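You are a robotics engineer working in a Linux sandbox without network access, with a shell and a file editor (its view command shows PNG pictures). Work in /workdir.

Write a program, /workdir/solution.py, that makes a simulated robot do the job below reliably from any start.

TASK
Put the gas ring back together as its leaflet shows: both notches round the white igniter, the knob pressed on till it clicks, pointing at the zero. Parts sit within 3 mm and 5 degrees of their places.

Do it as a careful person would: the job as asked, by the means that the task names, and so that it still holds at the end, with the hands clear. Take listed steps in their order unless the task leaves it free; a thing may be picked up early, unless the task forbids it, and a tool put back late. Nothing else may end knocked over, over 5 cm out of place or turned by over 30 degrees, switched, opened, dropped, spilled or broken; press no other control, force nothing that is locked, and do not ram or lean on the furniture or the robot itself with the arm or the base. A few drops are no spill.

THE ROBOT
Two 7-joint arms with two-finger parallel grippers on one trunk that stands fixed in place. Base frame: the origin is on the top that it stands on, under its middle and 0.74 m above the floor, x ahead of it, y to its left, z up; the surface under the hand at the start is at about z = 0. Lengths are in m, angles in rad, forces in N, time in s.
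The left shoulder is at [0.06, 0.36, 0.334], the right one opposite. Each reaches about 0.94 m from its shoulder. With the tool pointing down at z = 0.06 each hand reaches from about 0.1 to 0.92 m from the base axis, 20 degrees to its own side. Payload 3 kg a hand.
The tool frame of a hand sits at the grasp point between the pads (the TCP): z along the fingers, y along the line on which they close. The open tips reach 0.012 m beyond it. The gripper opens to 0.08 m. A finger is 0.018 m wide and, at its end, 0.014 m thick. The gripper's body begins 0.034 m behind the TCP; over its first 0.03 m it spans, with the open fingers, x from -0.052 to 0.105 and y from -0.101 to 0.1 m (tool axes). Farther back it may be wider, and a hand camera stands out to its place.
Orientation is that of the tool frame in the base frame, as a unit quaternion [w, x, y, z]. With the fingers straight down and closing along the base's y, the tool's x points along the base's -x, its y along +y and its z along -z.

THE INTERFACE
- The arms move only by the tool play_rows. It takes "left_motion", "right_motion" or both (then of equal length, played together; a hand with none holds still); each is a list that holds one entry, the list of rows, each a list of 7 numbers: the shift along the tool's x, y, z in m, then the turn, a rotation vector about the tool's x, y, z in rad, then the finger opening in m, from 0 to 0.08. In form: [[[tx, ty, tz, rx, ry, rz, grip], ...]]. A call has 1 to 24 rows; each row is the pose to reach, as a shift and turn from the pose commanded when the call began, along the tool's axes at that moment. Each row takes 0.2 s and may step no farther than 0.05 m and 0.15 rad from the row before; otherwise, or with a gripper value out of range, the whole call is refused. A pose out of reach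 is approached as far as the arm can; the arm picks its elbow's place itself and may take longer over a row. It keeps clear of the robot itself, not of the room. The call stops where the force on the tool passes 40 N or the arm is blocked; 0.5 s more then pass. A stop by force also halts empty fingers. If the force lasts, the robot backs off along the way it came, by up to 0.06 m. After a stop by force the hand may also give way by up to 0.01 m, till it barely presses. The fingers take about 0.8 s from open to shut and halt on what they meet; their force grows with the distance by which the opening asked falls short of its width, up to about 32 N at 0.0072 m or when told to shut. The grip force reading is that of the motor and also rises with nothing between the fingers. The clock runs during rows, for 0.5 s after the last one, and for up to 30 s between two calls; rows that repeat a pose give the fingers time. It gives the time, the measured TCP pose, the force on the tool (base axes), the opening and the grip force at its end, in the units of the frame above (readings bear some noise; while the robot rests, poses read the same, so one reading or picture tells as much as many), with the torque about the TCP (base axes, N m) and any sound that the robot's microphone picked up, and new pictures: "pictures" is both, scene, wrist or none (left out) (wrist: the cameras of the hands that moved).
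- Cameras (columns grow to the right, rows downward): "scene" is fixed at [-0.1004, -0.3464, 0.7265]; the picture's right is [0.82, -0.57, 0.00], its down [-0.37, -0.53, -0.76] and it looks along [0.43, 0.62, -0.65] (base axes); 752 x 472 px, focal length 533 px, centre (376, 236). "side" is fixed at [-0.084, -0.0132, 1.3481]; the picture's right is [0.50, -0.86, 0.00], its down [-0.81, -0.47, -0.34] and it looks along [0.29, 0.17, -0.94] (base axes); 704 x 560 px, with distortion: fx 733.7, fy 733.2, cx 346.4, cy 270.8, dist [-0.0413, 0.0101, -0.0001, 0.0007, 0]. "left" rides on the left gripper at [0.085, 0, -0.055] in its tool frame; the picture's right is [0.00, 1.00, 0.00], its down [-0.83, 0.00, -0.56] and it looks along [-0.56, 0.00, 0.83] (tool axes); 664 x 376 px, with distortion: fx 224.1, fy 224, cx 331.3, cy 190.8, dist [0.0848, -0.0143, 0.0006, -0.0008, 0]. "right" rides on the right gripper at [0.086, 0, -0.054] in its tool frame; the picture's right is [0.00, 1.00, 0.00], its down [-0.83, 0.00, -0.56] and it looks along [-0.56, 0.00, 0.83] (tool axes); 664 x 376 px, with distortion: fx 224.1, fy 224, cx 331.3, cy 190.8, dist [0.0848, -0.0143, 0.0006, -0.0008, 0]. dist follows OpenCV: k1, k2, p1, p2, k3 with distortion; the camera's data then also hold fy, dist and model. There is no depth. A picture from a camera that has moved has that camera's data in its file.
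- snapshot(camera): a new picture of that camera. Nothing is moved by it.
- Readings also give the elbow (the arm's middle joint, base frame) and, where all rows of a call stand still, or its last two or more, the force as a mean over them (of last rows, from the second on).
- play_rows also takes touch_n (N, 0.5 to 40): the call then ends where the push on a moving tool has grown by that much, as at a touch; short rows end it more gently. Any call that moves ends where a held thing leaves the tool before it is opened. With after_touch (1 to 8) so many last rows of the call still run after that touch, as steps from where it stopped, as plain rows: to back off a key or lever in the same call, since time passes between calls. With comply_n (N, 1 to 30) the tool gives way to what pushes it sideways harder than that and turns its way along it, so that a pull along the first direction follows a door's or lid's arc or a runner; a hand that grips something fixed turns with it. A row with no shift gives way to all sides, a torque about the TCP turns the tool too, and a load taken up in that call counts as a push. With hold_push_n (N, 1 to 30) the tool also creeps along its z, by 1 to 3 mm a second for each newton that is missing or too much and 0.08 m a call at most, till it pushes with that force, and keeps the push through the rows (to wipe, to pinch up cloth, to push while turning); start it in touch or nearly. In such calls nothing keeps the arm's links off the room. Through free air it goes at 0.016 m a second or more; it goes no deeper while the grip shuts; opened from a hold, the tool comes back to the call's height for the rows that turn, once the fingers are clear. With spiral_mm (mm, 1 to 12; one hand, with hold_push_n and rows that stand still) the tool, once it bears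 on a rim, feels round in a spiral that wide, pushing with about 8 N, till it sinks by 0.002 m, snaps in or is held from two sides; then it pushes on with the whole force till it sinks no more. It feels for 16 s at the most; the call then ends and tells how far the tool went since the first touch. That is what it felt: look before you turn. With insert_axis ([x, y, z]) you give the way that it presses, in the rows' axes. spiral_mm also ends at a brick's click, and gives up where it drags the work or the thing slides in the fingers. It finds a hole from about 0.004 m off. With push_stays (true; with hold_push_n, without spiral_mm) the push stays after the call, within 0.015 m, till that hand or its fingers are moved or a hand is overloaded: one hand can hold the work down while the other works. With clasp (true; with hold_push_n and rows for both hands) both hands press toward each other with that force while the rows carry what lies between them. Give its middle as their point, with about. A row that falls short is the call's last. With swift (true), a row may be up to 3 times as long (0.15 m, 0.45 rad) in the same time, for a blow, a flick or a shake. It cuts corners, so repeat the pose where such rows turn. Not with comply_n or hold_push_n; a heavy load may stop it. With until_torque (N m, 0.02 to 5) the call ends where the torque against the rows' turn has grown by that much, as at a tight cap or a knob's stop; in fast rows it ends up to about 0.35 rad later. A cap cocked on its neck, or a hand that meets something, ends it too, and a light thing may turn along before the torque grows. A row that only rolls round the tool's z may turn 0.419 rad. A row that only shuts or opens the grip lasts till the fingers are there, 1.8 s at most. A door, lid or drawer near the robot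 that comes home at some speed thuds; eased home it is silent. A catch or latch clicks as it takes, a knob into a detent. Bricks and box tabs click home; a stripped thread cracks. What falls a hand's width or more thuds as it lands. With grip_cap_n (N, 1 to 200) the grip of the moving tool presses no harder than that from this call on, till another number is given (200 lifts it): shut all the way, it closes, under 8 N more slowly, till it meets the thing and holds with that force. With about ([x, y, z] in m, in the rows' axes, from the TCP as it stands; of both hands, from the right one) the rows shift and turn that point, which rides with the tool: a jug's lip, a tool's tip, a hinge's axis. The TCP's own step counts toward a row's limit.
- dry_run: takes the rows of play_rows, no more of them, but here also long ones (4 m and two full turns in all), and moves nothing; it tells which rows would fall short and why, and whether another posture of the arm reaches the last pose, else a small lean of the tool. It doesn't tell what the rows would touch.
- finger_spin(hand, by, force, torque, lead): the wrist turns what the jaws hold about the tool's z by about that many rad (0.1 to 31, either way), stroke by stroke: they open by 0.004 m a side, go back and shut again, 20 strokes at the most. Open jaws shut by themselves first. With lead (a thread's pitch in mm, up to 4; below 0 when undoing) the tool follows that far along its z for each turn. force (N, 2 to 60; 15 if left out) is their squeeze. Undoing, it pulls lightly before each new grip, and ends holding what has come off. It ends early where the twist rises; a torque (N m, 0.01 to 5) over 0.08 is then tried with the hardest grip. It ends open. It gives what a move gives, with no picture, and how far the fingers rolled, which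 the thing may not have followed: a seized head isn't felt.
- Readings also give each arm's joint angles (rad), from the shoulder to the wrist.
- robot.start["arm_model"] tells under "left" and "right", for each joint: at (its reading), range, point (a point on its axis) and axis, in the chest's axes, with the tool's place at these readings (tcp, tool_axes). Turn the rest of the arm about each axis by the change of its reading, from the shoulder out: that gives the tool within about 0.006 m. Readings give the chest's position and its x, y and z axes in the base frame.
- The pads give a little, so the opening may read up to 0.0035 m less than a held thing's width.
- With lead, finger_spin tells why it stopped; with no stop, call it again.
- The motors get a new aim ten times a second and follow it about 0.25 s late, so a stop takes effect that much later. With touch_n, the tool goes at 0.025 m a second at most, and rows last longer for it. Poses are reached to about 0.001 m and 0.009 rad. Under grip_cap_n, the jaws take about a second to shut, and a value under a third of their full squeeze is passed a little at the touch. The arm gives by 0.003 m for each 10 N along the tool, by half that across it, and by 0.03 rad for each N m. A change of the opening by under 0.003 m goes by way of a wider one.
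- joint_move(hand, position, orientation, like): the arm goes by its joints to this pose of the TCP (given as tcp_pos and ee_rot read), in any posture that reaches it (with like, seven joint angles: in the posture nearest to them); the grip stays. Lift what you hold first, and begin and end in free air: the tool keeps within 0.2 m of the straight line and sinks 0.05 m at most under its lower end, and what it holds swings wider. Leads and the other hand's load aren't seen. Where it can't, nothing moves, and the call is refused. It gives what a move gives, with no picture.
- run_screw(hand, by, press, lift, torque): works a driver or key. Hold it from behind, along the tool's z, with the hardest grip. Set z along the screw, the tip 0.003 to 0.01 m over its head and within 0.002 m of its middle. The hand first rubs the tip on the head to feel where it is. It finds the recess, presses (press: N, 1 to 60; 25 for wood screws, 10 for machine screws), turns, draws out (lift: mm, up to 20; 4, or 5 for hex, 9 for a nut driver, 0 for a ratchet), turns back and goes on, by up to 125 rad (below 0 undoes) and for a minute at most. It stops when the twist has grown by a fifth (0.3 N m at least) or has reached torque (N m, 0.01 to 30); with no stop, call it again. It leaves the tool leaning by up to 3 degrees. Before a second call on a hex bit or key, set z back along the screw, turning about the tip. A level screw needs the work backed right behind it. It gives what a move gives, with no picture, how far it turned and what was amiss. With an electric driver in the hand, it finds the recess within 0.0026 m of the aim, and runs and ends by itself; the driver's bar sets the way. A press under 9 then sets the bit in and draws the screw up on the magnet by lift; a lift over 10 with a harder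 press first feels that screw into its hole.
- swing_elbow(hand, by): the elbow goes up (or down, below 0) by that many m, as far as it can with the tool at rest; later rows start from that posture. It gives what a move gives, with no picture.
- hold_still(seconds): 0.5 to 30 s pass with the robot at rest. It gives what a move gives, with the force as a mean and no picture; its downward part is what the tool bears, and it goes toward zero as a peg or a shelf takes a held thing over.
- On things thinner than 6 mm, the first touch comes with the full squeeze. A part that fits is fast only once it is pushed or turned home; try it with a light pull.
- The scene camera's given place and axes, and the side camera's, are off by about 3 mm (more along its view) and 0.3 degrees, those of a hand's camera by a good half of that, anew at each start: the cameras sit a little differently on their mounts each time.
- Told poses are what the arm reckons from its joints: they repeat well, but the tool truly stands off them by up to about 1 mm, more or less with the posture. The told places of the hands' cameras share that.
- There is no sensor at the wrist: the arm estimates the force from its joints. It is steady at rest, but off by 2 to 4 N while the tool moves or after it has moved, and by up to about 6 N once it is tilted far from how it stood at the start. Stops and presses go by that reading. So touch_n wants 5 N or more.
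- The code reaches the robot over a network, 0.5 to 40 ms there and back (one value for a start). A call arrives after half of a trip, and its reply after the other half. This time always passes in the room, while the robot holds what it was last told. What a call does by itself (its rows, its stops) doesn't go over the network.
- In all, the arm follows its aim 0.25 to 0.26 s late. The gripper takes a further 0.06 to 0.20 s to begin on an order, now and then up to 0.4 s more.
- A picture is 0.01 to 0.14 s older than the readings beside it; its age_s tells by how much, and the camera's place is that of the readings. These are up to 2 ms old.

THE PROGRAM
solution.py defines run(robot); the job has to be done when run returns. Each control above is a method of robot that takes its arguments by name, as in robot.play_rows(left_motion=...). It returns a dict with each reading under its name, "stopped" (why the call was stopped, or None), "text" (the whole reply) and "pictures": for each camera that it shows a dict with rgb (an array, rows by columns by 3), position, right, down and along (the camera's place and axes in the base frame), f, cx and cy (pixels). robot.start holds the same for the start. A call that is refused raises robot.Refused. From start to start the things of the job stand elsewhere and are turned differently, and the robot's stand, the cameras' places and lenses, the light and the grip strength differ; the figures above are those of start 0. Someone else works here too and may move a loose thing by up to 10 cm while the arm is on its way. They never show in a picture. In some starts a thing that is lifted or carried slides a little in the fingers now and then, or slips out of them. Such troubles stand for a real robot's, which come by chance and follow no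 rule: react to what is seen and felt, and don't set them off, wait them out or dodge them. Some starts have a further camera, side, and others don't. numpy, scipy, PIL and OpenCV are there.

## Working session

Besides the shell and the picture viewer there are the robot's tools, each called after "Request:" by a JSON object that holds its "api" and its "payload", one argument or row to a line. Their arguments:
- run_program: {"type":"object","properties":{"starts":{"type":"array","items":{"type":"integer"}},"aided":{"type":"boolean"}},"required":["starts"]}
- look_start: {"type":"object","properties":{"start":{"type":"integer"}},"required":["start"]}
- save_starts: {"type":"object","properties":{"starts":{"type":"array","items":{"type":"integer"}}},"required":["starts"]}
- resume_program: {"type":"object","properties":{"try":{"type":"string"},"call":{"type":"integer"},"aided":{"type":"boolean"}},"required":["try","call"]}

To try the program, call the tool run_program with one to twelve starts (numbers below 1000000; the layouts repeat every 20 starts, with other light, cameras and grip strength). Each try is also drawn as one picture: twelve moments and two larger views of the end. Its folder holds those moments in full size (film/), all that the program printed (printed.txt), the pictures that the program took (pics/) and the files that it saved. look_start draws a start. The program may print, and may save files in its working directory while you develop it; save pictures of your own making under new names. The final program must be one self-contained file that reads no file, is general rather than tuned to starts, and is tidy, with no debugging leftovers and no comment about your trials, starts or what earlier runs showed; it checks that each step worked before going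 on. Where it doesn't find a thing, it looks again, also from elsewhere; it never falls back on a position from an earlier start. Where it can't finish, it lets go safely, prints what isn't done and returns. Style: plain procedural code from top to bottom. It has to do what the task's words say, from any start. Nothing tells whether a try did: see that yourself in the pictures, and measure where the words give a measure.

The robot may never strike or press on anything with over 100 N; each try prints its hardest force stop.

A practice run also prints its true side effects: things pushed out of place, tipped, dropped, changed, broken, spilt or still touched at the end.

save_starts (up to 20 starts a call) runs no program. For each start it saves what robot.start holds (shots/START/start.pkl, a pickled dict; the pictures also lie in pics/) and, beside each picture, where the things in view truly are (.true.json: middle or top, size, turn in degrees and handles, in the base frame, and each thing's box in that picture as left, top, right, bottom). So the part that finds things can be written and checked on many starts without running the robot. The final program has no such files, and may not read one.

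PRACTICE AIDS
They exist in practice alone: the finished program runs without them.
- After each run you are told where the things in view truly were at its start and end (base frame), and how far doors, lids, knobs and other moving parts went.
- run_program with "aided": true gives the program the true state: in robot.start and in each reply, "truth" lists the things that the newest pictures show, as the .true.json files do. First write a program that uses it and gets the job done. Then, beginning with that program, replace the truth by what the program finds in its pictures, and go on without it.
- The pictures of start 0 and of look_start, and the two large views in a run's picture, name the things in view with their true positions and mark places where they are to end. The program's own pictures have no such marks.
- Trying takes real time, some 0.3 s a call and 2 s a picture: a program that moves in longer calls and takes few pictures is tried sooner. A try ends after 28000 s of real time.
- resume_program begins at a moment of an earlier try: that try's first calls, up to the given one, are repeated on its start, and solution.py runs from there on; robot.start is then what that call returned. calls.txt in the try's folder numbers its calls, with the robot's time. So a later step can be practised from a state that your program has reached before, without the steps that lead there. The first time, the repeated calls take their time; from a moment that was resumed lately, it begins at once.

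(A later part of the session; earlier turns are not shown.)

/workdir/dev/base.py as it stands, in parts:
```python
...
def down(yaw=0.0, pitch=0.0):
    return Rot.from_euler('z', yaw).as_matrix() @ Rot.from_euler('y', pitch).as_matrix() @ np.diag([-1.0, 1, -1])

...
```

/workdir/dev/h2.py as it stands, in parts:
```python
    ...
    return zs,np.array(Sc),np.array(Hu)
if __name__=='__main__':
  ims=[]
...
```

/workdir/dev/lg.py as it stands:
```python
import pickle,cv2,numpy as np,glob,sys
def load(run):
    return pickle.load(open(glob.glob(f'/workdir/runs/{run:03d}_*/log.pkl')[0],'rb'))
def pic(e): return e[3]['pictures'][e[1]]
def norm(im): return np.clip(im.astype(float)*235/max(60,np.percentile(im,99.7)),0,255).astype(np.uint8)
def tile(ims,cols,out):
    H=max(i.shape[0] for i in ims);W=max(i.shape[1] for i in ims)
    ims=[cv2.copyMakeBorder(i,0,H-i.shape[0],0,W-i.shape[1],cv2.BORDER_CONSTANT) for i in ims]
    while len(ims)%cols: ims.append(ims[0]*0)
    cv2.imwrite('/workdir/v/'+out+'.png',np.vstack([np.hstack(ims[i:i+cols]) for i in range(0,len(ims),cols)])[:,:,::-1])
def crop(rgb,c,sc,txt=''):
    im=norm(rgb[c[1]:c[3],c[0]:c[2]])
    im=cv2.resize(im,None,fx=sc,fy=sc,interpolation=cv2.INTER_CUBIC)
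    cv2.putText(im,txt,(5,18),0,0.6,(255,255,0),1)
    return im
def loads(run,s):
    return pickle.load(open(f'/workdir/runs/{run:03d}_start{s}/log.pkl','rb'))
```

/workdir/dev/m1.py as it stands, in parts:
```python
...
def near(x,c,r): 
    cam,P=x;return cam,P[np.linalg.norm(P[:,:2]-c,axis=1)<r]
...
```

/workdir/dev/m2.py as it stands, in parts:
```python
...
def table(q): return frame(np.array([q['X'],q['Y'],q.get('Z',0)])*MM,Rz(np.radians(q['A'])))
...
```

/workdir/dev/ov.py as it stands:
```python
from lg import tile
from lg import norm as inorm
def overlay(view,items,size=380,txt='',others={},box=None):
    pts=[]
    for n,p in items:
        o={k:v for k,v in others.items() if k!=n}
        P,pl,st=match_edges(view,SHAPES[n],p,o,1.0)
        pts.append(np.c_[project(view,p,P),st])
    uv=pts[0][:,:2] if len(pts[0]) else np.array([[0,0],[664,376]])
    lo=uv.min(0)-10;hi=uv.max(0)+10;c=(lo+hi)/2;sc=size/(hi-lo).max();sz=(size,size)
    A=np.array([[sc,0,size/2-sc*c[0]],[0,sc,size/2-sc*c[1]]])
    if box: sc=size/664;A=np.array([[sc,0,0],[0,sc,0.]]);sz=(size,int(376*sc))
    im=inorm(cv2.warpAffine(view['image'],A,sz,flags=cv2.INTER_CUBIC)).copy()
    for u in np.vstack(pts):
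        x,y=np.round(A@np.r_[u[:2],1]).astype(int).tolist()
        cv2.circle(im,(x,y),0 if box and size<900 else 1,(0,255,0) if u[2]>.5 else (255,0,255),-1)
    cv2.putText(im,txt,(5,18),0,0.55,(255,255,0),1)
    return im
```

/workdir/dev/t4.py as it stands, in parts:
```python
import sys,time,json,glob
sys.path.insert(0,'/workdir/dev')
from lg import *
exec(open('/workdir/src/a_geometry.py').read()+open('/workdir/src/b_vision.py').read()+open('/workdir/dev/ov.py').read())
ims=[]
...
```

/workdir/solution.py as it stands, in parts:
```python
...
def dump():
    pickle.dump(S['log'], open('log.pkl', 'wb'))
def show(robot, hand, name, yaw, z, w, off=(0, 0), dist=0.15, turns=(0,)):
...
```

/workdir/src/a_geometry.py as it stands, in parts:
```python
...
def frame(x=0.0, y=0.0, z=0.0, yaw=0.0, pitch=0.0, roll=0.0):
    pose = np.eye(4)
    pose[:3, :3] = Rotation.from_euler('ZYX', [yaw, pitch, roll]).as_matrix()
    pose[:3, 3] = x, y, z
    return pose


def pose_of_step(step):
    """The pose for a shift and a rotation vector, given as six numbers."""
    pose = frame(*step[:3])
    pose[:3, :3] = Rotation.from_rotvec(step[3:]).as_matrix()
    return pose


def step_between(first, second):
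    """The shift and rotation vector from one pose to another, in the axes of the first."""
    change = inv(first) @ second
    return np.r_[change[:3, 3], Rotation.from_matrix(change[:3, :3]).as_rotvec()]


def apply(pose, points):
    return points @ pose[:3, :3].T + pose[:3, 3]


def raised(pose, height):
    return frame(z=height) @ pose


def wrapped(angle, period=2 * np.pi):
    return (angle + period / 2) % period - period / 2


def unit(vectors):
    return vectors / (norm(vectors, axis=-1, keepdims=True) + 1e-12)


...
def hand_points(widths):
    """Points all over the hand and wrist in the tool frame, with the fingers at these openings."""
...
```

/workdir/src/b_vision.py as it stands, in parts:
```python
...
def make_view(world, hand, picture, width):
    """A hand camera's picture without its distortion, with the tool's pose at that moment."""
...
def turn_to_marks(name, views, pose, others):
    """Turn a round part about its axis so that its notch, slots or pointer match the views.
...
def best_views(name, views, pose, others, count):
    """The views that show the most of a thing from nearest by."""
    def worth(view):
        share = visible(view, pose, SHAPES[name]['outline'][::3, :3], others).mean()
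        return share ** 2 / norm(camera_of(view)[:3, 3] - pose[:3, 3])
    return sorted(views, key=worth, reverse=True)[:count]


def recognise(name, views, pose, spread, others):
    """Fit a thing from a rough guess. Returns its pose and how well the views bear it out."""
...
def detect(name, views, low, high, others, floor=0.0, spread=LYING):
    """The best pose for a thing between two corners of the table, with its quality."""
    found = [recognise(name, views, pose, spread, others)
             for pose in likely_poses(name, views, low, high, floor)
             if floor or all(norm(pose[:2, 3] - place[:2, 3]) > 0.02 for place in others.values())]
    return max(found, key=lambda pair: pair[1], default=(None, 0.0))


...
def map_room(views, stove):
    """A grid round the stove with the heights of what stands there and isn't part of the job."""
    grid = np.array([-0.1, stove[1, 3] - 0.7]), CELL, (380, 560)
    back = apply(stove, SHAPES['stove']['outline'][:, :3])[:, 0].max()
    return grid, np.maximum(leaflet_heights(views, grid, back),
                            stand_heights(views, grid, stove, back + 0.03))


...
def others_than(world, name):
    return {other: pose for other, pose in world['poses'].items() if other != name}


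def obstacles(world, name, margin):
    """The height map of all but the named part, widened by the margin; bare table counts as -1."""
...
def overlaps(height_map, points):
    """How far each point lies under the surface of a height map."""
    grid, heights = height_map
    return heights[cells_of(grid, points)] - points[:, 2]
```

View /workdir/v/a.png

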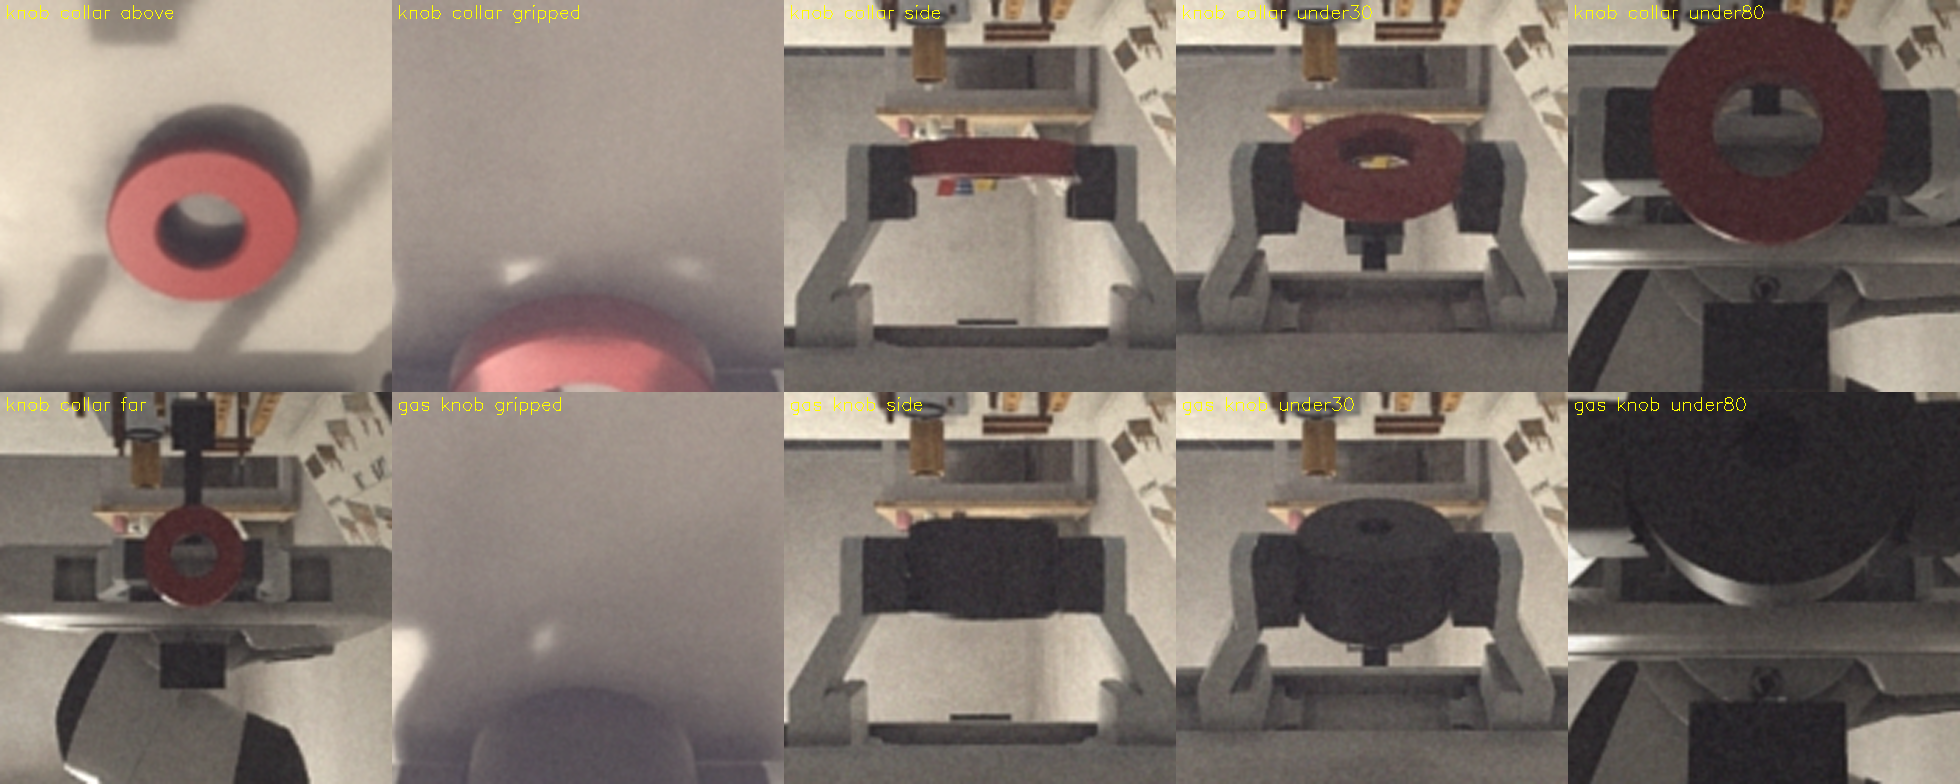

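```bash
cd /workdir/src; cat > c_motion.py <<'E'
# ---------------------------------------------------------------- moving

SIDE = {'left': 1, 'right': -1}
SHOULDERS = {hand: np.array([0.06, 0.36 * SIDE[hand], 0.334]) for hand in HANDS}
PILLARS = ((0.055, 0.36, 0.078), (0.055, -0.36, 0.078), (0.0, 0.0, 0.05))  # x, y, radius
DOWN = frame(pitch=np.pi)
WRIST = np.array([0, 0, -0.207])
NEAREST, FARTHEST, WIDEST_TWIST = 0.30, 0.80, 160 * DEG
SAFE_HEIGHT = 0.34
OPEN = 0.08
EMPTY_HAND = hand_points([0, OPEN])


def arm_coordinates(hand, tool):
    """The wrist's bearing and distance from the shoulder, the tool's height, its twist from the
    middle of the last joint's range, its pitch and its roll.
    """
    x, y, _ = apply(tool, WRIST) - SHOULDERS[hand]
    yaw, pitch, roll = Rotation.from_matrix((tool @ DOWN)[:3, :3]).as_euler('ZYX')
    bearing = np.arctan2(y, x)
    twist = wrapped(yaw - bearing + SIDE[hand] * 45 * DEG)
    return np.array([bearing, np.hypot(x, y), tool[2, 3], twist, pitch, roll])


def tool_at(hand, coordinates):
    bearing, distance, height, twist, pitch, roll = coordinates
    tool = frame(0, 0, height, twist + bearing - SIDE[hand] * 45 * DEG, pitch, roll) @ DOWN
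    wrist = SHOULDERS[hand][:2] + distance * np.array([np.cos(bearing), np.sin(bearing)])
    tool[:2, 3] = wrist - apply(tool, WRIST)[:2]
    return tool


def reach_cost(hand, tool):
    """Grows toward the limits of the arm and is infinite beyond them."""
    bearing, distance, _, twist, _, _ = arm_coordinates(hand, tool)
    slack = min((distance - NEAREST) / 0.04, (FARTHEST - distance) / 0.06,
                (WIDEST_TWIST - abs(twist)) / (35 * DEG), (105 * DEG - abs(bearing)) / (15 * DEG))
    return np.inf if slack < 0 else 3 * max(0, 1 - slack) ** 2 + 0.1 * abs(twist) + 0.3 * abs(bearing)


def pillar_gap(points):
    """How far the points stay from the arms' bases and the trunk."""
    return min(np.hypot(points[:, 0] - x, points[:, 1] - y).min() - radius for x, y, radius in PILLARS)


def route(hand, start, end, points, height_map):
    """Tool poses from start to end: up, round the shoulder above all in the way, and down."""
    first, last = arm_coordinates(hand, start), arm_coordinates(hand, end)
    shares = np.linspace(0, 1, 2 + int(max(abs(last - first) * [25, 40, 0, 8, 8, 8])))
    choices = []
    for bulge in (0, 0.05, -0.05, 0.1, -0.1, 0.15):
        track = first + shares[:, None] * (last - first)
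        room = np.clip(track[:, 1] + bulge, NEAREST + 0.03, FARTHEST - 0.03) - track[:, 1]
        track[:, 1] += room * np.sin(np.pi * shares)
        tools = [tool_at(hand, coordinates) for coordinates in track]
        swept = [apply(tool, points) for tool in tools]
        height = max(tool[2, 3] + max(0, overlaps(height_map, cloud).max() + 0.018)
                     for tool, cloud in zip(tools, swept))
        crowding = np.mean([max(0, 0.025 - pillar_gap(cloud)) for cloud in swept])
        choices.append((height + 100 * crowding + 0.1 * abs(bulge), height, tools))
    _, height, tools = min(choices, key=lambda choice: choice[0])
    return [raised(tool, height - tool[2, 3]) for tool in tools] + [end]


def row_to(start, tool, opening):
    return [float(value) for value in (*step_between(start, tool), opening)]


def note_reply(world, reply):
    world['reply'] = reply
    for hand in HANDS:
        w, x, y, z = reply[hand + '_ee_rot']
        world['tools'][hand] = frame(*reply[hand + '_tcp_pos'])
        world['tools'][hand][:3, :3] = Rotation.from_quat([x, y, z, w]).as_matrix()


def play(world, rows, **options):
    """Play rows for one hand or both; tells whether they all ran."""
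    motions = {hand + '_motion': [rows[hand]] for hand in rows}
    note_reply(world, world['robot'].play_rows(**motions, **options))
    return not world['reply']['stopped'] and 'out of reach' not in world['reply']['text']


def move(world, paths, stride=0.04, **options):
    """Take hands through lists of poses of equal length, at most stride metres a row."""
    tracks = {hand: [world['tools'][hand]] for hand in paths}
    for goals in zip(*paths.values()):
        starts = [track[-1] for track in tracks.values()]
        steps = [step_between(start, goal) for start, goal in zip(starts, goals)]
        count = 1 + int(max(max(norm(step[:3]), 0.3 * norm(step[3:])) for step in steps) / stride)
        for track, start, step in zip(tracks.values(), starts, steps):
            track += [start @ pose_of_step(step * (i + 1) / count) for i in range(count)]
    tracks = {hand: track + track[-1:] for hand, track in tracks.items()}
    for i in range(0, max(map(len, tracks.values())) - 1, 22):
        rows = {hand: [row_to(track[i], tool, world['openings'][hand]) for tool in track[i + 1:i + 23]]
                for hand, track in tracks.items()}
        if not play(world, rows, **options):
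            return False
    return True


def ease(world, hand, tool):
    """Move slowly and stop at a touch; tells whether the hand got there."""
    return move(world, {hand: [tool]}, stride=0.004, touch_n=8)


def stay(world, hand, count, **options):
    return play(world, {hand: [[0.0] * 6 + [world['openings'][hand]]] * count}, **options)


def set_fingers(world, hand, opening):
    world['openings'][hand] = float(min(opening, OPEN))
    stay(world, hand, 3)


def look(world, hand):
    """A new view from a hand, whose camera's pose also gives the tool's more finely."""
    picture = world['robot'].snapshot(camera=hand)['pictures'][hand]
    view = make_view(world, hand, picture, world['reply'][hand + '_width'])
    world['tools'][hand] = view['tool']
    return view


def can_follow(world, hand, path):
    """Ask the robot whether the hand can go through these poses."""
    rows = [[0.0] * 7]
    for index in np.unique(np.linspace(0, len(path) - 1, 24).round().astype(int)):
        row = row_to(world['tools'][hand], path[index], world['openings'][hand])
        turns = [row[3:6] + laps * 2 * np.pi * unit(np.array(row[3:6])) for laps in (0, -1, 1)]
        row[3:6] = min(turns, key=lambda turn: norm(turn - rows[-1][3:6])).tolist()
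        rows.append(row)
    return 'short' not in world['robot'].dry_run(**{hand + '_motion': [rows[1:]]})['text']


def park(world, hand, outward=0.42):
    """Lift a hand out of the way, so far to its own side."""
    side = outward - 0.36
    bearing, distance = SIDE[hand] * np.arctan2(side, 0.3), max(0.38, np.hypot(side, 0.3))
    goal = tool_at(hand, [bearing, distance, SAFE_HEIGHT, 0, 0, 0])
    if norm(step_between(world['tools'][hand], goal)) > 0.02:
        height_map = obstacles(world, None, 10 * MM)
        move(world, {hand: route(hand, world['tools'][hand], goal, EMPTY_HAND, height_map)})


def make_way(world, hand, tools):
    """Park the other hand clear of where this one is going."""
    other = HANDS[hand == 'left']
    outward = max([0.42] + [SIDE[other] * tool[1, 3] + 0.4 for tool in tools])
    _, y, z = world['tools'][other][:3, 3]
    if SIDE[other] * y < outward - 0.03 or z < SAFE_HEIGHT - 0.06:
        park(world, other, outward)


def travel(world, hand, goal):
    """Take an empty hand to a pose above the table; tells whether it got there."""
    make_way(world, hand, [goal])
    path = route(hand, world['tools'][hand], goal, EMPTY_HAND, obstacles(world, None, 10 * MM))
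    return can_follow(world, hand, path) and move(world, {hand: path})


def look_round(world, point, count, hands=HANDS, distances=(0.22, 0.28, 0.36)):
    """Views of a point from so many different sides, taken by one of these hands."""
    height_map = obstacles(world, None, 20 * MM)
    choices = []
    for hand, yaw, pitch, distance in itertools.product(hands, range(0, 360, 20), (5, 22), distances):
        tool = (frame(*point, yaw * DEG, pitch * DEG) @ DOWN @ frame(*-CAMERA_MOUNT[:3, 3])
                @ frame(*-distance * CAMERA_MOUNT[:3, 2]))
        cloud = apply(tool, EMPTY_HAND)
        cost = reach_cost(hand, tool) + 5 * distance + pitch / 100
        if (cost < np.inf and tool[2, 3] > 0.14 and overlaps(height_map, cloud).max() < -0.025
                and pillar_gap(cloud) > 0.03):
            choices.append((cost, hand, yaw, tool))
    views, used = [], []
    for _, hand, yaw, tool in sorted(choices, key=lambda choice: choice[0]):
        if (len(views) < count and all(view['hand'] == hand for view in views)
                and all(abs(wrapped(yaw - other, 360)) > 70 for other in used)):
            world['openings'][hand] = OPEN
            if travel(world, hand, tool):
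                views.append(look(world, hand))
                used.append(yaw)
    return views


E
cat > d_job.py <<'E'
# ---------------------------------------------------------------- finding the things

FOUND = 0.45


def look_with_both(world, x, sides, z, pitch):
    move(world, {hand: [frame(x, y, z, pitch=pitch * DEG) @ DOWN] for hand, y in zip(HANDS, sides)})
    return [look(world, hand) for hand in HANDS]


def sweep_table(world):
    """Views of the whole table from both hands, in two rows along it."""
    middle = world['poses']['stove'][1, 3]
    views = []
    for x, z, pitch, shifts in ((0.48, 0.33, 15, (0, 0.12, 0.24)), (0.32, 0.31, 34, (0.24, 0.12, 0))):
        for shift in shifts:
            sides = middle + 0.08 + shift, min(middle - 0.4, -0.02) + shift
            views += look_with_both(world, x, sides, z, pitch)
    return views


def survey(world):
    """Find the stove, set the cameras right by it, map the room and find the parts."""
    move(world, {hand: [frame(*world['tools'][hand][:2, 3], 0.36) @ DOWN] for hand in HANDS})
    views = []
    for sides in ((0.32, -0.16), (0.6, 0.1), (0.0, -0.5)):
        views += look_with_both(world, 0.4, sides, 0.36, 30)
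        stove, quality = detect('stove', views, (0.0, -0.7), (0.8, 0.8), {})
        if quality > FOUND:
            break
    else:
        return False
    world['poses']['stove'] = stove
    views += sweep_table(world)
    standing = LYING * [1, 1, 0, 1, 1, 1]
    stove, _ = fit('stove', views, raised(stove, -stove[2, 3]), standing, {}, calibrate=True)
    world['room'] = map_room(views, stove)
    middle = apply(stove, np.array([0, -0.03, 0.06]))
    close = [view for hand in HANDS for view in look_round(world, middle, 3, [hand])]
    stove, _ = fit('stove', views + close, stove, standing, {}, (6, 4, 3, 2, 1.5), calibrate=True)
    world['poses']['stove'] = stove
    world['room'] = map_room(views, stove)
    for name in ('support', 'pan', 'star', 'cap', 'crown', 'collar', 'knob'):
        pose, quality = detect(name, views, (-0.05, stove[1, 3] - 0.6), (0.75, stove[1, 3] + 0.55),
                               world['poses'])
        if quality > 0.3:
            world['poses'][name] = pose
    return True


def search(world, name, near):
    """Look for a part round a point, and then all along the table."""
    world['poses'].pop(name, None)
    middle = world['poses']['stove'][1, 3]
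    spots = [(x, middle + y) for y in (-0.25, 0.25, 0, -0.45, 0.45) for x in (0.22, 0.45)]
    for x, y in [near[:2]] + sorted(spots, key=lambda spot: norm(spot - near[:2])):
        views = look_round(world, (x, y, 0.02), 3, distances=(0.3, 0.38))
        if not views:
            continue
        pose, quality = detect(name, views, (x - 0.28, y - 0.28), (x + 0.28, y + 0.28), world['poses'])
        if quality > FOUND + 0.1:
            world['poses'][name] = pose
            return True
    return False


# ---------------------------------------------------------------- planning

# The leaflet's steps, in mm. seat: the part's place on the stove (y, z). entry: how far above
# it the part first comes near something. width: what the fingers hold. spots: where they may
# hold it, ahead of and beside its middle. tip: the fingertips' height on the part. floor: their
# least height. drop: how far above its seat it may be let go once it is guided.
STEPS = {
    'pan': dict(seat=(0, 58), entry=25, width=2, spots=((0, 61), (0, -61)), tip=4, floor=3.7, drop=0),
    'crown': dict(seat=(0, 64.3), entry=10, width=57, spots=((0, 0),), tip=6, floor=3, drop=0),
    'cap': dict(seat=(0, 79.1), entry=7.5, width=57, spots=((0, 0),), tip=4.5, floor=2, drop=6),
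    'support': dict(seat=(0, 58), entry=6, width=6, spots=((46, 0), (-46, 0)), tip=37, floor=30, drop=0),
    'star': dict(seat=(0, 100.3), entry=8.5, width=47, spots=((0, 0),), tip=2, floor=1.5, drop=0),
    'collar': dict(seat=(-119.1, 58), entry=7, width=38.5, spots=((0, 0),), tip=1.5, floor=1.3, drop=5),
    'knob': dict(seat=(-119.1, 66.5), entry=14, width=35.5, spots=((0, 0),), tip=5, floor=2.5, drop=0),
}
PITCHES = (0, 10, 20, 28, 36, -10, -20)
TOO_COSTLY = 40


def seat_of(world, name):
    """Where a part is to end. The star goes where the support really sits."""
    y, z = np.array(STEPS[name]['seat']) * MM
    if name == 'star':
        return world['poses']['support'] @ frame(z=z - STEPS['support']['seat'][1] * MM)
    return world['poses']['stove'] @ frame(0, y, z)


def grasps(name):
    """The ways to hold a part, as (kind, tool pose in the part's frame). Grasps of one kind
    can't be told apart, since the part is symmetric.
    """
    step = STEPS[name]
    turns = {'support': range(0, 360, 90), 'star': range(45, 360, 90)}.get(name, range(0, 360, 15))
    if name == 'crown':
        turns = [turn for turn in turns if abs(wrapped(turn, 180)) < 50]
    found = []
    for turn, spot, pitch in itertools.product(turns, step['spots'], PITCHES):
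        lean = np.sin(pitch * DEG)
        height = max(step['tip'], step['floor'] + (9 - 8 * abs(lean)) * abs(lean))
        grasp = (frame(yaw=turn * DEG) @ frame(spot[0] * MM, spot[1] * MM, height * MM, 0, pitch * DEG)
                 @ DOWN @ frame(8 * MM * lean, 0, -12 * MM))
        found.append(((spot, pitch, turn if len(SHAPES[name]['marks']) else None), grasp))
    return found


def opening_for(name, slack):
    return min(OPEN, (STEPS[name]['width'] + slack) * MM)


def rate_grasps(world, name, pose, seated):
    """Each hand's usable grasps of a part at this pose, as {(hand, kind): [(cost, grasp)]}."""
    maps = [obstacles(world, name, margin * MM) for margin in (2.5, 7.5, 17.5)]
    points = hand_points([opening_for(name, 0), opening_for(name, 12 if seated else 22)])
    upper = points[:, 2] < -0.01
    leeway = STEPS[name]['drop'] * MM * seated
    rated = {}
    for kind, grasp in grasps(name):
        tool = pose @ grasp
        reach = {hand: reach_cost(hand, tool) for hand in HANDS}
        if min(reach.values()) == np.inf:
            continue
        cloud = apply(tool, points)
        depths = [overlaps(height_map, cloud) for height_map in maps]
        sunk = max(0, depths[0].max())
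        cost = abs(kind[1]) / (20 if kind[1] > 0 else 10) + 300 * sunk + 15 * (sunk > leeway)
        cost += 3 * ((depths[1] + 3 * MM * upper).max() > sunk)
        cost += 1 * ((depths[2] + 8 * MM * upper).max() > sunk)
        cost += 300 * max(0, 0.025 - pillar_gap(cloud))
        if seated:
            cost += 6 * tool[:2, 0] @ (world['poses']['stove'][:2, 3] - pose[:2, 3])
        for hand in HANDS:
            if cost + reach[hand] < TOO_COSTLY:
                rated.setdefault((hand, kind), []).append((cost + reach[hand], grasp))
    return rated


def pair_grasps(picks, places, goal):
    """Plans (cost, hand, grasp, where the part ends) that serve both ends, the cheapest first."""
    plans = [(first + second, hand, grasp, goal @ final @ inv(grasp))
             for (hand, kind), choices in picks.items() for first, grasp in choices
             for second, final in places.get((hand, kind), [])]
    return sorted(plans, key=lambda plan: plan[0])


def load_points(name, held):
    return np.vstack([hand_points([opening_for(name, 0)]), apply(held, SHAPES[name]['edges'][:, :3])])


def first_workable(world, name, plans):
    """The first of the plans that the arm can follow from here to the end."""
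    height_map = obstacles(world, name, 10 * MM)
    failed = []
    for _, hand, grasp, goal in plans:
        start, end = world['poses'][name] @ grasp, goal @ grasp
        if any(hand == other and norm(step_between(bad, tool)) < 0.3
               for other, bad in failed for tool in (start, end)):
            continue
        make_way(world, hand, [start, end])
        fetch = route(hand, world['tools'][hand], start, EMPTY_HAND, height_map)
        carry = route(hand, start, end, load_points(name, inv(grasp)), height_map)
        if not can_follow(world, hand, fetch):
            failed.append((hand, start))
        elif not can_follow(world, hand, fetch + carry):
            failed.append((hand, end))
        else:
            return hand, grasp, goal
    return None


def plan_step(world, name):
    """A hand, a grasp and the pose that the part is to be taken to."""
    seat = seat_of(world, name)
    picks = rate_grasps(world, name, world['poses'][name], False)
    places = rate_grasps(world, name, seat, True)
    return first_workable(world, name, pair_grasps(picks, places, seat))


# ---------------------------------------------------------------- picking and placing

def shift_between(name, first, second):
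    """How far the points of a thing move at most between two poses."""
    points = SHAPES[name]['edges'][:, :3]
    return norm(apply(first, points) - apply(second, points), axis=1).max()


def is_holding(world, hand, name):
    width = world['reply'][hand + '_width'] / MM
    return max(0.5, STEPS[name]['width'] - 6) < width < STEPS[name]['width'] + 4


def rise(world, hand, height):
    return move(world, {hand: [raised(world['tools'][hand], height)]}, stride=0.012)


def pick(world, name, hand, grasp):
    """Close in on a part, looking at each stage, and grip it. Returns its pose in the tool
    frame, or None if it wasn't where it was thought to be or wasn't gripped.
    """
    planned = pose = world['poses'][name]
    others = others_than(world, name)
    world['openings'][hand] = opening_for(name, 22)
    if not travel(world, hand, raised(pose @ grasp, 0.1)):
        return None
    views = []
    for height in (0.035, 0.0, None):
        views.append(look(world, hand))
        pose, quality = fit(name, views[-1:], pose, KNOWN * [3, 3, 1, 1, 1, 8], others, (6, 4, 2, 1.5))
        if quality < (0.3 if height is None else FOUND):
            rise(world, hand, 0.04)
            search(world, name, planned[:3, 3])
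            return None
        turned, lead = turn_to_marks(name, views, pose, others)
        pose, _ = fit(name, views, turned if lead > 0.3 else pose, KNOWN * [1, 1, 1, 1, 1, 8], others,
                      (2, 1.5))
        world['poses'][name] = pose
        if shift_between(name, planned, pose) > 0.012:
            return None
        if height is not None and not ease(world, hand, raised(pose @ grasp, height)):
            if world['tools'][hand][2, 3] > (pose @ grasp)[2, 3] + 2.5 * MM:
                return None
    set_fingers(world, hand, 0)
    if not is_holding(world, hand, name):
        set_fingers(world, hand, opening_for(name, 22))
        return None
    view = look(world, hand)
    pose, _ = fit(name, [view], pose, KNOWN * [0.5, 0.5, 0.1, 1, 1, 3], others, (3, 2, 1.5))
    return inv(view['tool']) @ pose


def pose_in_hand(world, name, view, held):
    """The held part's pose in the tool frame as this view shows it, or None if it doesn't."""
    others = others_than(world, name)
    before = view['tool'] @ held
    steady, steady_quality = fit(name, [view], before, FIRM, others, (2, 1.5))
    slid, quality = fit(name, [view], before, LOOSE, others, (6, 4, 2, 1.5))
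    if max(quality, steady_quality) < 0.55:
        guesses = [view['tool'] @ frame(x * MM, 0, z * MM, 0, pitch * DEG) @ held
                   for x in (-5, 0, 5) for z in (-4, 2, 8) for pitch in (-10, 0, 10)]
        slid, quality = max((fit(name, [view], guess, LOOSE, others) for guess in guesses),
                            key=lambda pair: pair[1])
    if max(quality, steady_quality) < 0.3:
        return None
    return inv(view['tool']) @ (slid if quality > steady_quality + 0.06 else steady)


def sight_stove(world, name, views):
    """Set the stove, and what is on it, where these close views show it."""
    base = 'support' if name == 'star' else 'stove'
    before = world['poses'][base]
    pose, quality = fit(base, views, before, KNOWN, others_than(world, base))
    if quality > 0.35:
        for thing in ['stove'] + world['done']:
            world['poses'][thing] = pose @ inv(before) @ world['poses'][thing]
    return quality > 0.35


def watch(world, name, hand, held):
    """Look at the held part and the stove. Returns the part's pose in the tool frame."""
    if not is_holding(world, hand, name):
        return None
    view = look(world, hand)
    held = pose_in_hand(world, name, view, held)
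    if held is not None:
        world['poses'][name] = view['tool'] @ held
        sight_stove(world, name, [view])
    return held


def line_up(world, name, hand, held, turn):
    """Bring the held part down to just above where it enters its seat, correcting by sight."""
    entry = STEPS[name]['entry'] * MM
    for height in np.array([22, 12, 7, 4, 3.5, 3, 2.5, 2, 2, 2]) * MM:
        goal = raised(seat_of(world, name) @ turn, entry + height)
        ease(world, hand, goal @ inv(held))
        held = watch(world, name, hand, held)
        if held is None:
            return None
        miss = step_between(seat_of(world, name) @ turn, world['poses'][name])
        if height < 5 * MM and norm(miss[:2]) < 0.35 * MM and norm(miss[3:]) * SHAPES[name]['radius'] < 0.7 * MM:
            break
    return held


def lower(world, name, hand, held, turn):
    """Lower the lined-up part by touch. Returns its pose in the tool frame and whether it is home."""
    seat = seat_of(world, name) @ turn
    points = apply(seat @ inv(held), hand_points([opening_for(name, 0)]))
    stop = min(overlaps(obstacles(world, name, 2.5 * MM), points).max(), STEPS[name]['drop'] * MM)
    stop = max(stop, -1 * MM)
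    ease(world, hand, raised(seat, stop) @ inv(held))
    if name == 'knob':
        stay(world, hand, 15, hold_push_n=25)
    held = watch(world, name, hand, held)
    miss = step_between(seat_of(world, name) @ turn, world['poses'][name])
    return held, held is not None and miss[2] < max(stop, 0) + 2 * MM


def place(world, name, hand, held, goal):
    """Carry the held part to its seat and let go of it there. Tells whether it got there."""
    turn = inv(seat_of(world, name)) @ goal
    rise(world, hand, 0.04)
    over = raised(goal, STEPS[name]['entry'] * MM + 0.035) @ inv(held)
    path = route(hand, world['tools'][hand], over, load_points(name, held), obstacles(world, name, 10 * MM))
    if not is_holding(world, hand, name) or not move(world, {hand: path}, stride=0.03):
        return False
    held = watch(world, name, hand, held)
    for _ in range(3):
        held = None if held is None else line_up(world, name, hand, held, turn)
        if held is None:
            return False
        held, home = lower(world, name, hand, held, turn)
        if home:
            return True
    return False


def is_seated(world, name):
    miss = step_between(seat_of(world, name), world['poses'][name])
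    change = inv(seat_of(world, name)) @ world['poses'][name]
    turn = wrapped(np.arctan2(change[1, 0], change[0, 0]), SHAPES[name]['symmetry'] or 1e-9)
    return norm(miss[:3]) < 2.6 * MM and abs(turn) < 4 * DEG and change[2, 2] > np.cos(4 * DEG)


def let_go(world, name, hand):
    """Open the fingers, draw back and see how the part lies."""
    set_fingers(world, hand, opening_for(name, 12))
    views = []
    for height in (0.035, 0.05):
        rise(world, hand, height)
        world['openings'][hand] = OPEN if views else world['openings'][hand]
        views.append(look(world, hand))
    sight_stove(world, name, views)
    pose, quality = recognise(name, views, world['poses'][name], LOOSE * 0.4, others_than(world, name))
    world['poses'][name] = pose
    return quality > FOUND and is_seated(world, name)


def fit_part(world, name):
    """Do one step of the leaflet, trying again where it goes wrong."""
    for _ in range(6):
        if name not in world['poses'] and not search(world, name, world['poses']['stove'][:3, 3]):
            return False
        plan = plan_step(world, name)
        if plan is None:
            return False
        hand, grasp, goal = plan
        held = pick(world, name, hand, grasp)
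        if held is None:
            continue
        if place(world, name, hand, held, goal):
            return let_go(world, name, hand) or True
        if is_holding(world, hand, name):
            return False
        search(world, name, world['tools'][hand][:3, 3])
    return False


def run(robot):
    world = {'robot': robot, 'tools': {}, 'poses': {}, 'done': [],
             'openings': dict.fromkeys(HANDS, OPEN), 'mounts': dict.fromkeys(HANDS, CAMERA_MOUNT)}
    note_reply(world, robot.start)
    if not survey(world):
        print('The gas ring was not found; nothing is done.')
        return
    for name in STEPS:
        if not fit_part(world, name):
            break
        world['done'].append(name)
    for hand in sorted(HANDS, key=lambda hand: world['tools'][hand][2, 3]):
        park(world, hand)
    missing = [name for name in STEPS if name not in world['done']]
    print('Not fitted: ' + ', '.join(missing) if missing else 'The gas ring is back together.')
E
cat > ../dev/t5.py <<'E'
import sys,time,json,glob
exec(''.join(open(f).read() for f in sorted(glob.glob('/workdir/src/[a-d]_*.py'))))
NM={'stove':'gas ring','pan':'drip pan','crown':'burner crown','cap':'burner cap','support':'pan support','star':'coffee pot star','collar':'knob collar','knob':'gas knob'}
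for s in range(20):
    T={}
    for f in glob.glob(f'/workdir/shots/{s}/pics/*.true.json'):
        for t in json.load(open(f))['things']: T.setdefault(t['name'],t)
    print(s,[n for n in NM if NM[n] not in T],T.get('gas ring',{}).get('centre'),T.get('toy pail',{}).get('centre'),T.get('tall peg',{}).get('centre'),T.get('gas ring leaflet',{}).get('centre'))
E
python ../dev/t5.py
```

```text
0 [] [0.346, 0.26, 0.042] [0.436, 0.65, 0.017] [0.37, -0.143, 0.062] [0.616, 0.221, 0.133]
1 ['stove'] None None [0.414, -0.487, 0.062] [0.622, -0.036, 0.133]
2 ['stove'] None None [0.37, -0.443, 0.062] [0.632, -0.021, 0.133]
3 [] [0.346, 0.06, 0.042] None [0.37, -0.343, 0.062] [0.63, 0.06, 0.133]
4 ['stove'] None None [0.414, -0.437, 0.062] [0.626, -0.035, 0.133]
5 [] [0.346, 0.36, 0.042] None [0.414, -0.087, 0.062] None
6 ['stove'] None None [0.364, -0.437, 0.062] [0.58, 0.01, 0.133]
7 [] [0.346, 0.01, 0.042] None [0.414, -0.437, 0.062] [0.63, -0.03, 0.133]
8 [] [0.346, 0.36, 0.042] [0.436, 0.75, 0.017] [0.414, -0.087, 0.062] None
9 ['stove'] None None [0.37, -0.443, 0.062] [0.638, -0.06, 0.133]
10 ['stove'] None None [0.414, -0.487, 0.062] [0.623, -0.002, 0.133]
11 [] [0.346, 0.46, 0.042] None [0.414, 0.013, 0.062] [0.63, 0.46, 0.133]
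12 [] [0.346, -0.04, 0.042] None [0.414, -0.487, 0.062] [0.635, -0.084, 0.133]
13 ['stove'] None None [0.32, -0.393, 0.062] [0.561, -0.045, 0.133]
14 ['stove'] None None [0.414, -0.437, 0.062] [0.624, 0.001, 0.133]
15 ['stove'] None None [0.37, -0.493, 0.062] [0.624, -0.116, 0.133]
16 [] [0.346, 0.06, 0.042] None [0.414, -0.387, 0.062] [0.633, -0.004, 0.133]
17 ['stove'] None None [0.414, -0.487, 0.062] [0.633, -0.063, 0.133]
18 [] [0.346, 0.36, 0.042] None [0.37, -0.043, 0.062] None
19 [] [0.346, -0.04, 0.042] None [0.414, -0.487, 0.062] [0.622, -0.021, 0.133]
```

```bash
cd /workdir/dev; cat > hooks.py <<'E'


# ================= dev hooks
import pickle as _pk, sys as _sys, time as _time, traceback as _tb
_NM={'stove':'gas ring','pan':'drip pan','crown':'burner crown','cap':'burner cap','support':'pan support','star':'coffee pot star','collar':'knob collar','knob':'gas knob'}
_D={'views':[],'fits':[],'log':[],'name':'stove','w':None,'plans':[]}
def _log(*a):
    w=_D['w'];_D['log'].append('%5.0f '%(w['reply']['clock'] if w and 'reply' in w else 0)+' '.join(str(x) for x in a))
def _p6(p):
    e=Rotation.from_matrix(p[:3,:3]).as_euler('ZYX')/DEG
    return '(%.1f %.1f %.1f|%.1f %.1f %.1f)'%(*(p[:3,3]/MM),*e)
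def _s6(a,b): return '[%.2f %.2f %.2f|%.2f %.2f %.2f]'%tuple(step_between(a,b)/SPREAD_UNITS)
class _Spy:
    def __init__(s,r): s.r=r;s.start=r.start;s.Refused=r.Refused;s.n=0
    def __getattr__(s,k):
        f=getattr(s.r,k)
        def g(**kw):
            r=f(**kw);s.n+=1
            if k=='snapshot':
                _D['truth']=[t for t in r.get('truth',[]) if t['name']==_NM[_D['name']]]
            elif k=='dry_run':
                if 'short' in r['text']: _log('DRY',r['text'][:330])
            else:
                ex=[l for l in r['text'].split('\n') if l and not l.startswith(('clock','left_','right_','chest'))]
                h='left' if 'left_motion' in kw or kw.get('hand')=='left' else 'right'
                if ex or r['stopped']: _log('CALL',s.n,k,h,r[h+'_ft_force'],r[h+'_width'],' | '.join(ex)[:400])
            return r
        return g
def _wrap(fn,after):
    f=globals()[fn]
    def g(*a,**k):
        r=f(*a,**k);after(r,*a,**k);return r
    globals()[fn]=g
def _a_look(v,w,h):
    _D['w']=w;v['id']=len(_D['views']);v['truth']=_D.get('truth');v['call']=w['robot'].n
    _D['views'].append(dict(v,image=v['image'].astype(np.float16),mounts=None))
def _tr(v): return ' '.join('T(%s y%s t%s z%s)'%(t['centre'][:2],t['yaw'],t['tilt'],t['foot_top_z'][0]) for t in v.get('truth') or [])
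def _a_fit(r,name,views,pose,spread,others,spans=None,calibrate=False):
    who=_sys._getframe(2).f_code.co_name
    if who in ('recognise','<genexpr>','<listcomp>'): return
    _D['fits'].append((who,name,[v['id'] for v in views],pose,r[0],r[1],dict(others)))
    _log('  f%d'%(len(_D['fits'])-1),who,name,'v%d/%d'%(views[-1]['id'],len(views)),'q%.2f'%r[1],_s6(pose,r[0]),_p6(r[0]) if who in('pick','survey') else '',_tr(views[-1]) if who=='pick' else '')
    if calibrate: _log('MOUNT',*[_s6(CAMERA_MOUNT,views[0]['mounts'][h]) for h in HANDS])
def _a_rec(r,name,views,pose,spread,others):
    who=_sys._getframe(2).f_code.co_name
    if who=='detect': return
    _D['fits'].append((who,name,[v['id'] for v in views],pose,r[0],r[1],dict(others)))
    _log('  f%d'%(len(_D['fits'])-1),who,name,'v%d/%d'%(views[-1]['id'],len(views)),'q%.2f'%r[1],_s6(pose,r[0]),_tr(views[-1]))
def _a_detect(r,name,views,low,high,others,*a,**k):
    if r[0] is not None: _D['fits'].append(('detect',name,[v['id'] for v in best_views(name,views,r[0],others,3)],r[0],r[0],r[1],dict(others)))
    _log('  f%d'%(len(_D['fits'])-1),'detect',name,'q%.2f'%r[1],_p6(r[0]) if r[0] is not None else None)
def _a_plan(r,w,name,*a):
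    if r is None: return _log('PLAN',name,None)
    h,g,goal=r[:3];f=lambda t:'r%.3f tw%.0f yaw%.0f'%(arm_coordinates(h,t)[1],arm_coordinates(h,t)[3]/DEG,np.arctan2(-t[1,0],-t[0,0])/DEG)
    _log('PLAN',name,h,'call',w['robot'].n,'pitch %.0f'%(arm_coordinates(h,goal@g)[4]/DEG),f(w['poses'][name]@g),'->',f(goal@g),'cost %.1f'%min([p[0] for p in _D['plans'] if p[2] is g]+[99]),_p6(goal))
def _a_watch(r,w,name,h,held):
    if r is None: return _log(' WATCH lost',w['reply'][h+'_width'])
    _log(' watch',name,'c%d'%w['robot'].n,_p6(inv(seat_of(w,name))@w['poses'][name]),'dheld',_s6(held,r),w['reply'][h+'_ft_force'],w['reply'][h+'_width'],_tr(_D['views'][-1]))
_wrap('look',_a_look);_wrap('fit',_a_fit);_wrap('recognise',_a_rec);_wrap('detect',_a_detect);_wrap('plan_step',_a_plan);_wrap('watch',_a_watch)
_wrap('first_workable',lambda r,w,n,p,*a:_D.update(plans=p))
_wrap('pick',lambda r,w,n,h,g:_log('PICK',n,None if r is None else _s6(g,inv(r)),w['reply'][h+'_width'],w['reply'][h+'_gripper_force']))
_wrap('lower',lambda r,w,n,*a:_log('LOWER',n,r[1]))
_wrap('search',lambda r,w,n,*a:_log('SEARCH',n,r))
_wrap('let_go',lambda r,w,n,*a:_log('LETGO',n,r,_p6(inv(seat_of(w,n))@w['poses'][n]) if n in w['poses'] else None))
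_fp=fit_part
def fit_part(w,name):
    _D['name']=name;r=_fp(w,name);_log('DONE',name,r);return r
_run=run
def run(robot):
    t=_time.process_time()
    try: _run(_Spy(robot))
    except Exception: _log('EXC',_tb.format_exc());print('EXC')
    finally:
        _log('END cpu %.0f'%(_time.process_time()-t))
        open('log.txt','w').write('\n'.join(_D['log'])+'\n')
        w=_D['w'] or {}
        _pk.dump({'views':_D['views'],'fits':_D['fits'],'mounts':w.get('mounts'),'room':w.get('room'),'poses':w.get('poses')},open('dev.pkl','wb'))
E
cat > build.sh <<'E'
#!/bin/bash
cd /workdir
if [ "$1" = final ]; then cat src/[a-d]_*.py > solution.py; else cat src/[a-d]_*.py dev/hooks.py $1 > solution.py; fi
python -c "import runpy;runpy.run_path('solution.py')" && wc -l solution.py
E
cat > show.py <<'E'
# show.py run start size fit[:box] ...
import sys,glob,pickle
sys.path.insert(0,'/workdir/dev')
exec(''.join(open(f).read() for f in sorted(glob.glob('/workdir/src/[a-d]_*.py')))+open('/workdir/dev/ov.py').read())
def loadrun(run,s):
    D=pickle.load(open(f'/workdir/runs/{int(run):03d}_start{s}/dev.pkl','rb'))
    for v in D['views']: v['image']=v['image'].astype(np.float32);v['mounts']=D['mounts']
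    return D
if __name__=='__main__':
    D=loadrun(sys.argv[1],sys.argv[2]);size=int(sys.argv[3]);ims=[]
    for a in sys.argv[4:]:
        if a[0]=='v':
            im=inorm(cv2.resize(D['views'][int(a[1:])]['image'],None,fx=size/664,fy=size/664,interpolation=cv2.INTER_CUBIC)).copy();cv2.putText(im,a,(5,18),0,0.55,(255,255,0),1);ims.append(im);continue
        who,n,ids,p0,p,q,o=D['fits'][int(a.rstrip('b'))]
        ims.append(overlay(D['views'][ids[0 if who=='detect' else -1]],[(n,p)],size,f'{a} {who} {q:.2f}',o,a.endswith('b')))
    tile(ims,min(len(ims),2000//size),'a')
E
chmod +x build.sh; ./build.sh
```

```text
1268 solution.py
```

Request:
{"api": "run_program", "payload": {
  "starts": [3],
  "aided": true
}}

```text
start 3: the program ran to its end; ended at 617 s after 428 calls; force stops 0; side effects: none; picture: runs/008_start3/film.png
truly, at the start (base frame, m): drip pan middle [0.268, -0.156, 0.007], turned -174.0 degrees; burner crown middle [0.438, 0.27, 0.011], turned 110.0 degrees; burner cap middle [0.412, 0.36, 0.007], turned 114.0 degrees; pan support middle [0.229, 0.28, 0.025], turned -99.0 degrees; coffee pot star middle [0.436, -0.115, 0.006], turned 130.0 degrees; knob collar middle [0.322, -0.277, 0.004], turned -65.0 degrees; gas knob middle [0.487, -0.312, 0.011], turned 9.0 degrees; gas ring leaflet middle [0.63, 0.06, 0.133], turned -90.0 degrees; tall peg middle [0.37, -0.343, 0.062], turned 90.0 degrees; short peg middle [0.414, -0.343, 0.041], turned 90.0 degrees; tall peg middle [0.414, -0.387, 0.062], turned 90.0 degrees; short peg middle [0.37, -0.387, 0.041], turned 90.0 degrees; short peg middle [0.326, -0.343, 0.041], turned 90.0 degrees; gas ring middle [0.346, 0.06, 0.042], turned -90.0 degrees; tall peg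 middle [0.282, -0.343, 0.062], turned 90.0 degrees; short peg middle [0.326, -0.387, 0.041], turned 90.0 degrees
truly, at the end (base frame, m): drip pan middle [0.361, 0.059, 0.065], turned -92.0 degrees; burner crown middle [0.361, 0.06, 0.075], turned -90.0 degrees; burner cap middle [0.361, 0.06, 0.086], turned 48.0 degrees; pan support middle [0.361, 0.06, 0.083], turned 180.0 degrees; coffee pot star middle [0.362, 0.06, 0.106], turned 180.0 degrees; knob collar middle [0.243, 0.06, 0.062], turned 61.0 degrees; gas knob middle [0.243, 0.06, 0.078], turned -91.0 degrees; tall peg middle [0.414, -0.387, 0.062], turned 90.0 degrees; tall peg middle [0.37, -0.343, 0.062], turned 90.0 degrees; short peg middle [0.37, -0.387, 0.041], turned 90.0 degrees; short peg middle [0.414, -0.343, 0.041], turned 90.0 degrees; short peg middle [0.326, -0.387, 0.041], turned 90.0 degrees; tall peg middle [0.282, -0.387, 0.062], turned 90.0 degrees; toy pail middle [0.436, 0.45, 0.017], turned 120.0 degrees; short peg middle [0.326, -0.343, 0.041], turned 90.0 degrees; tall peg middle [0.282, -0.343, 0.062], turned 90.0 degrees
The gas ring is back together.
```

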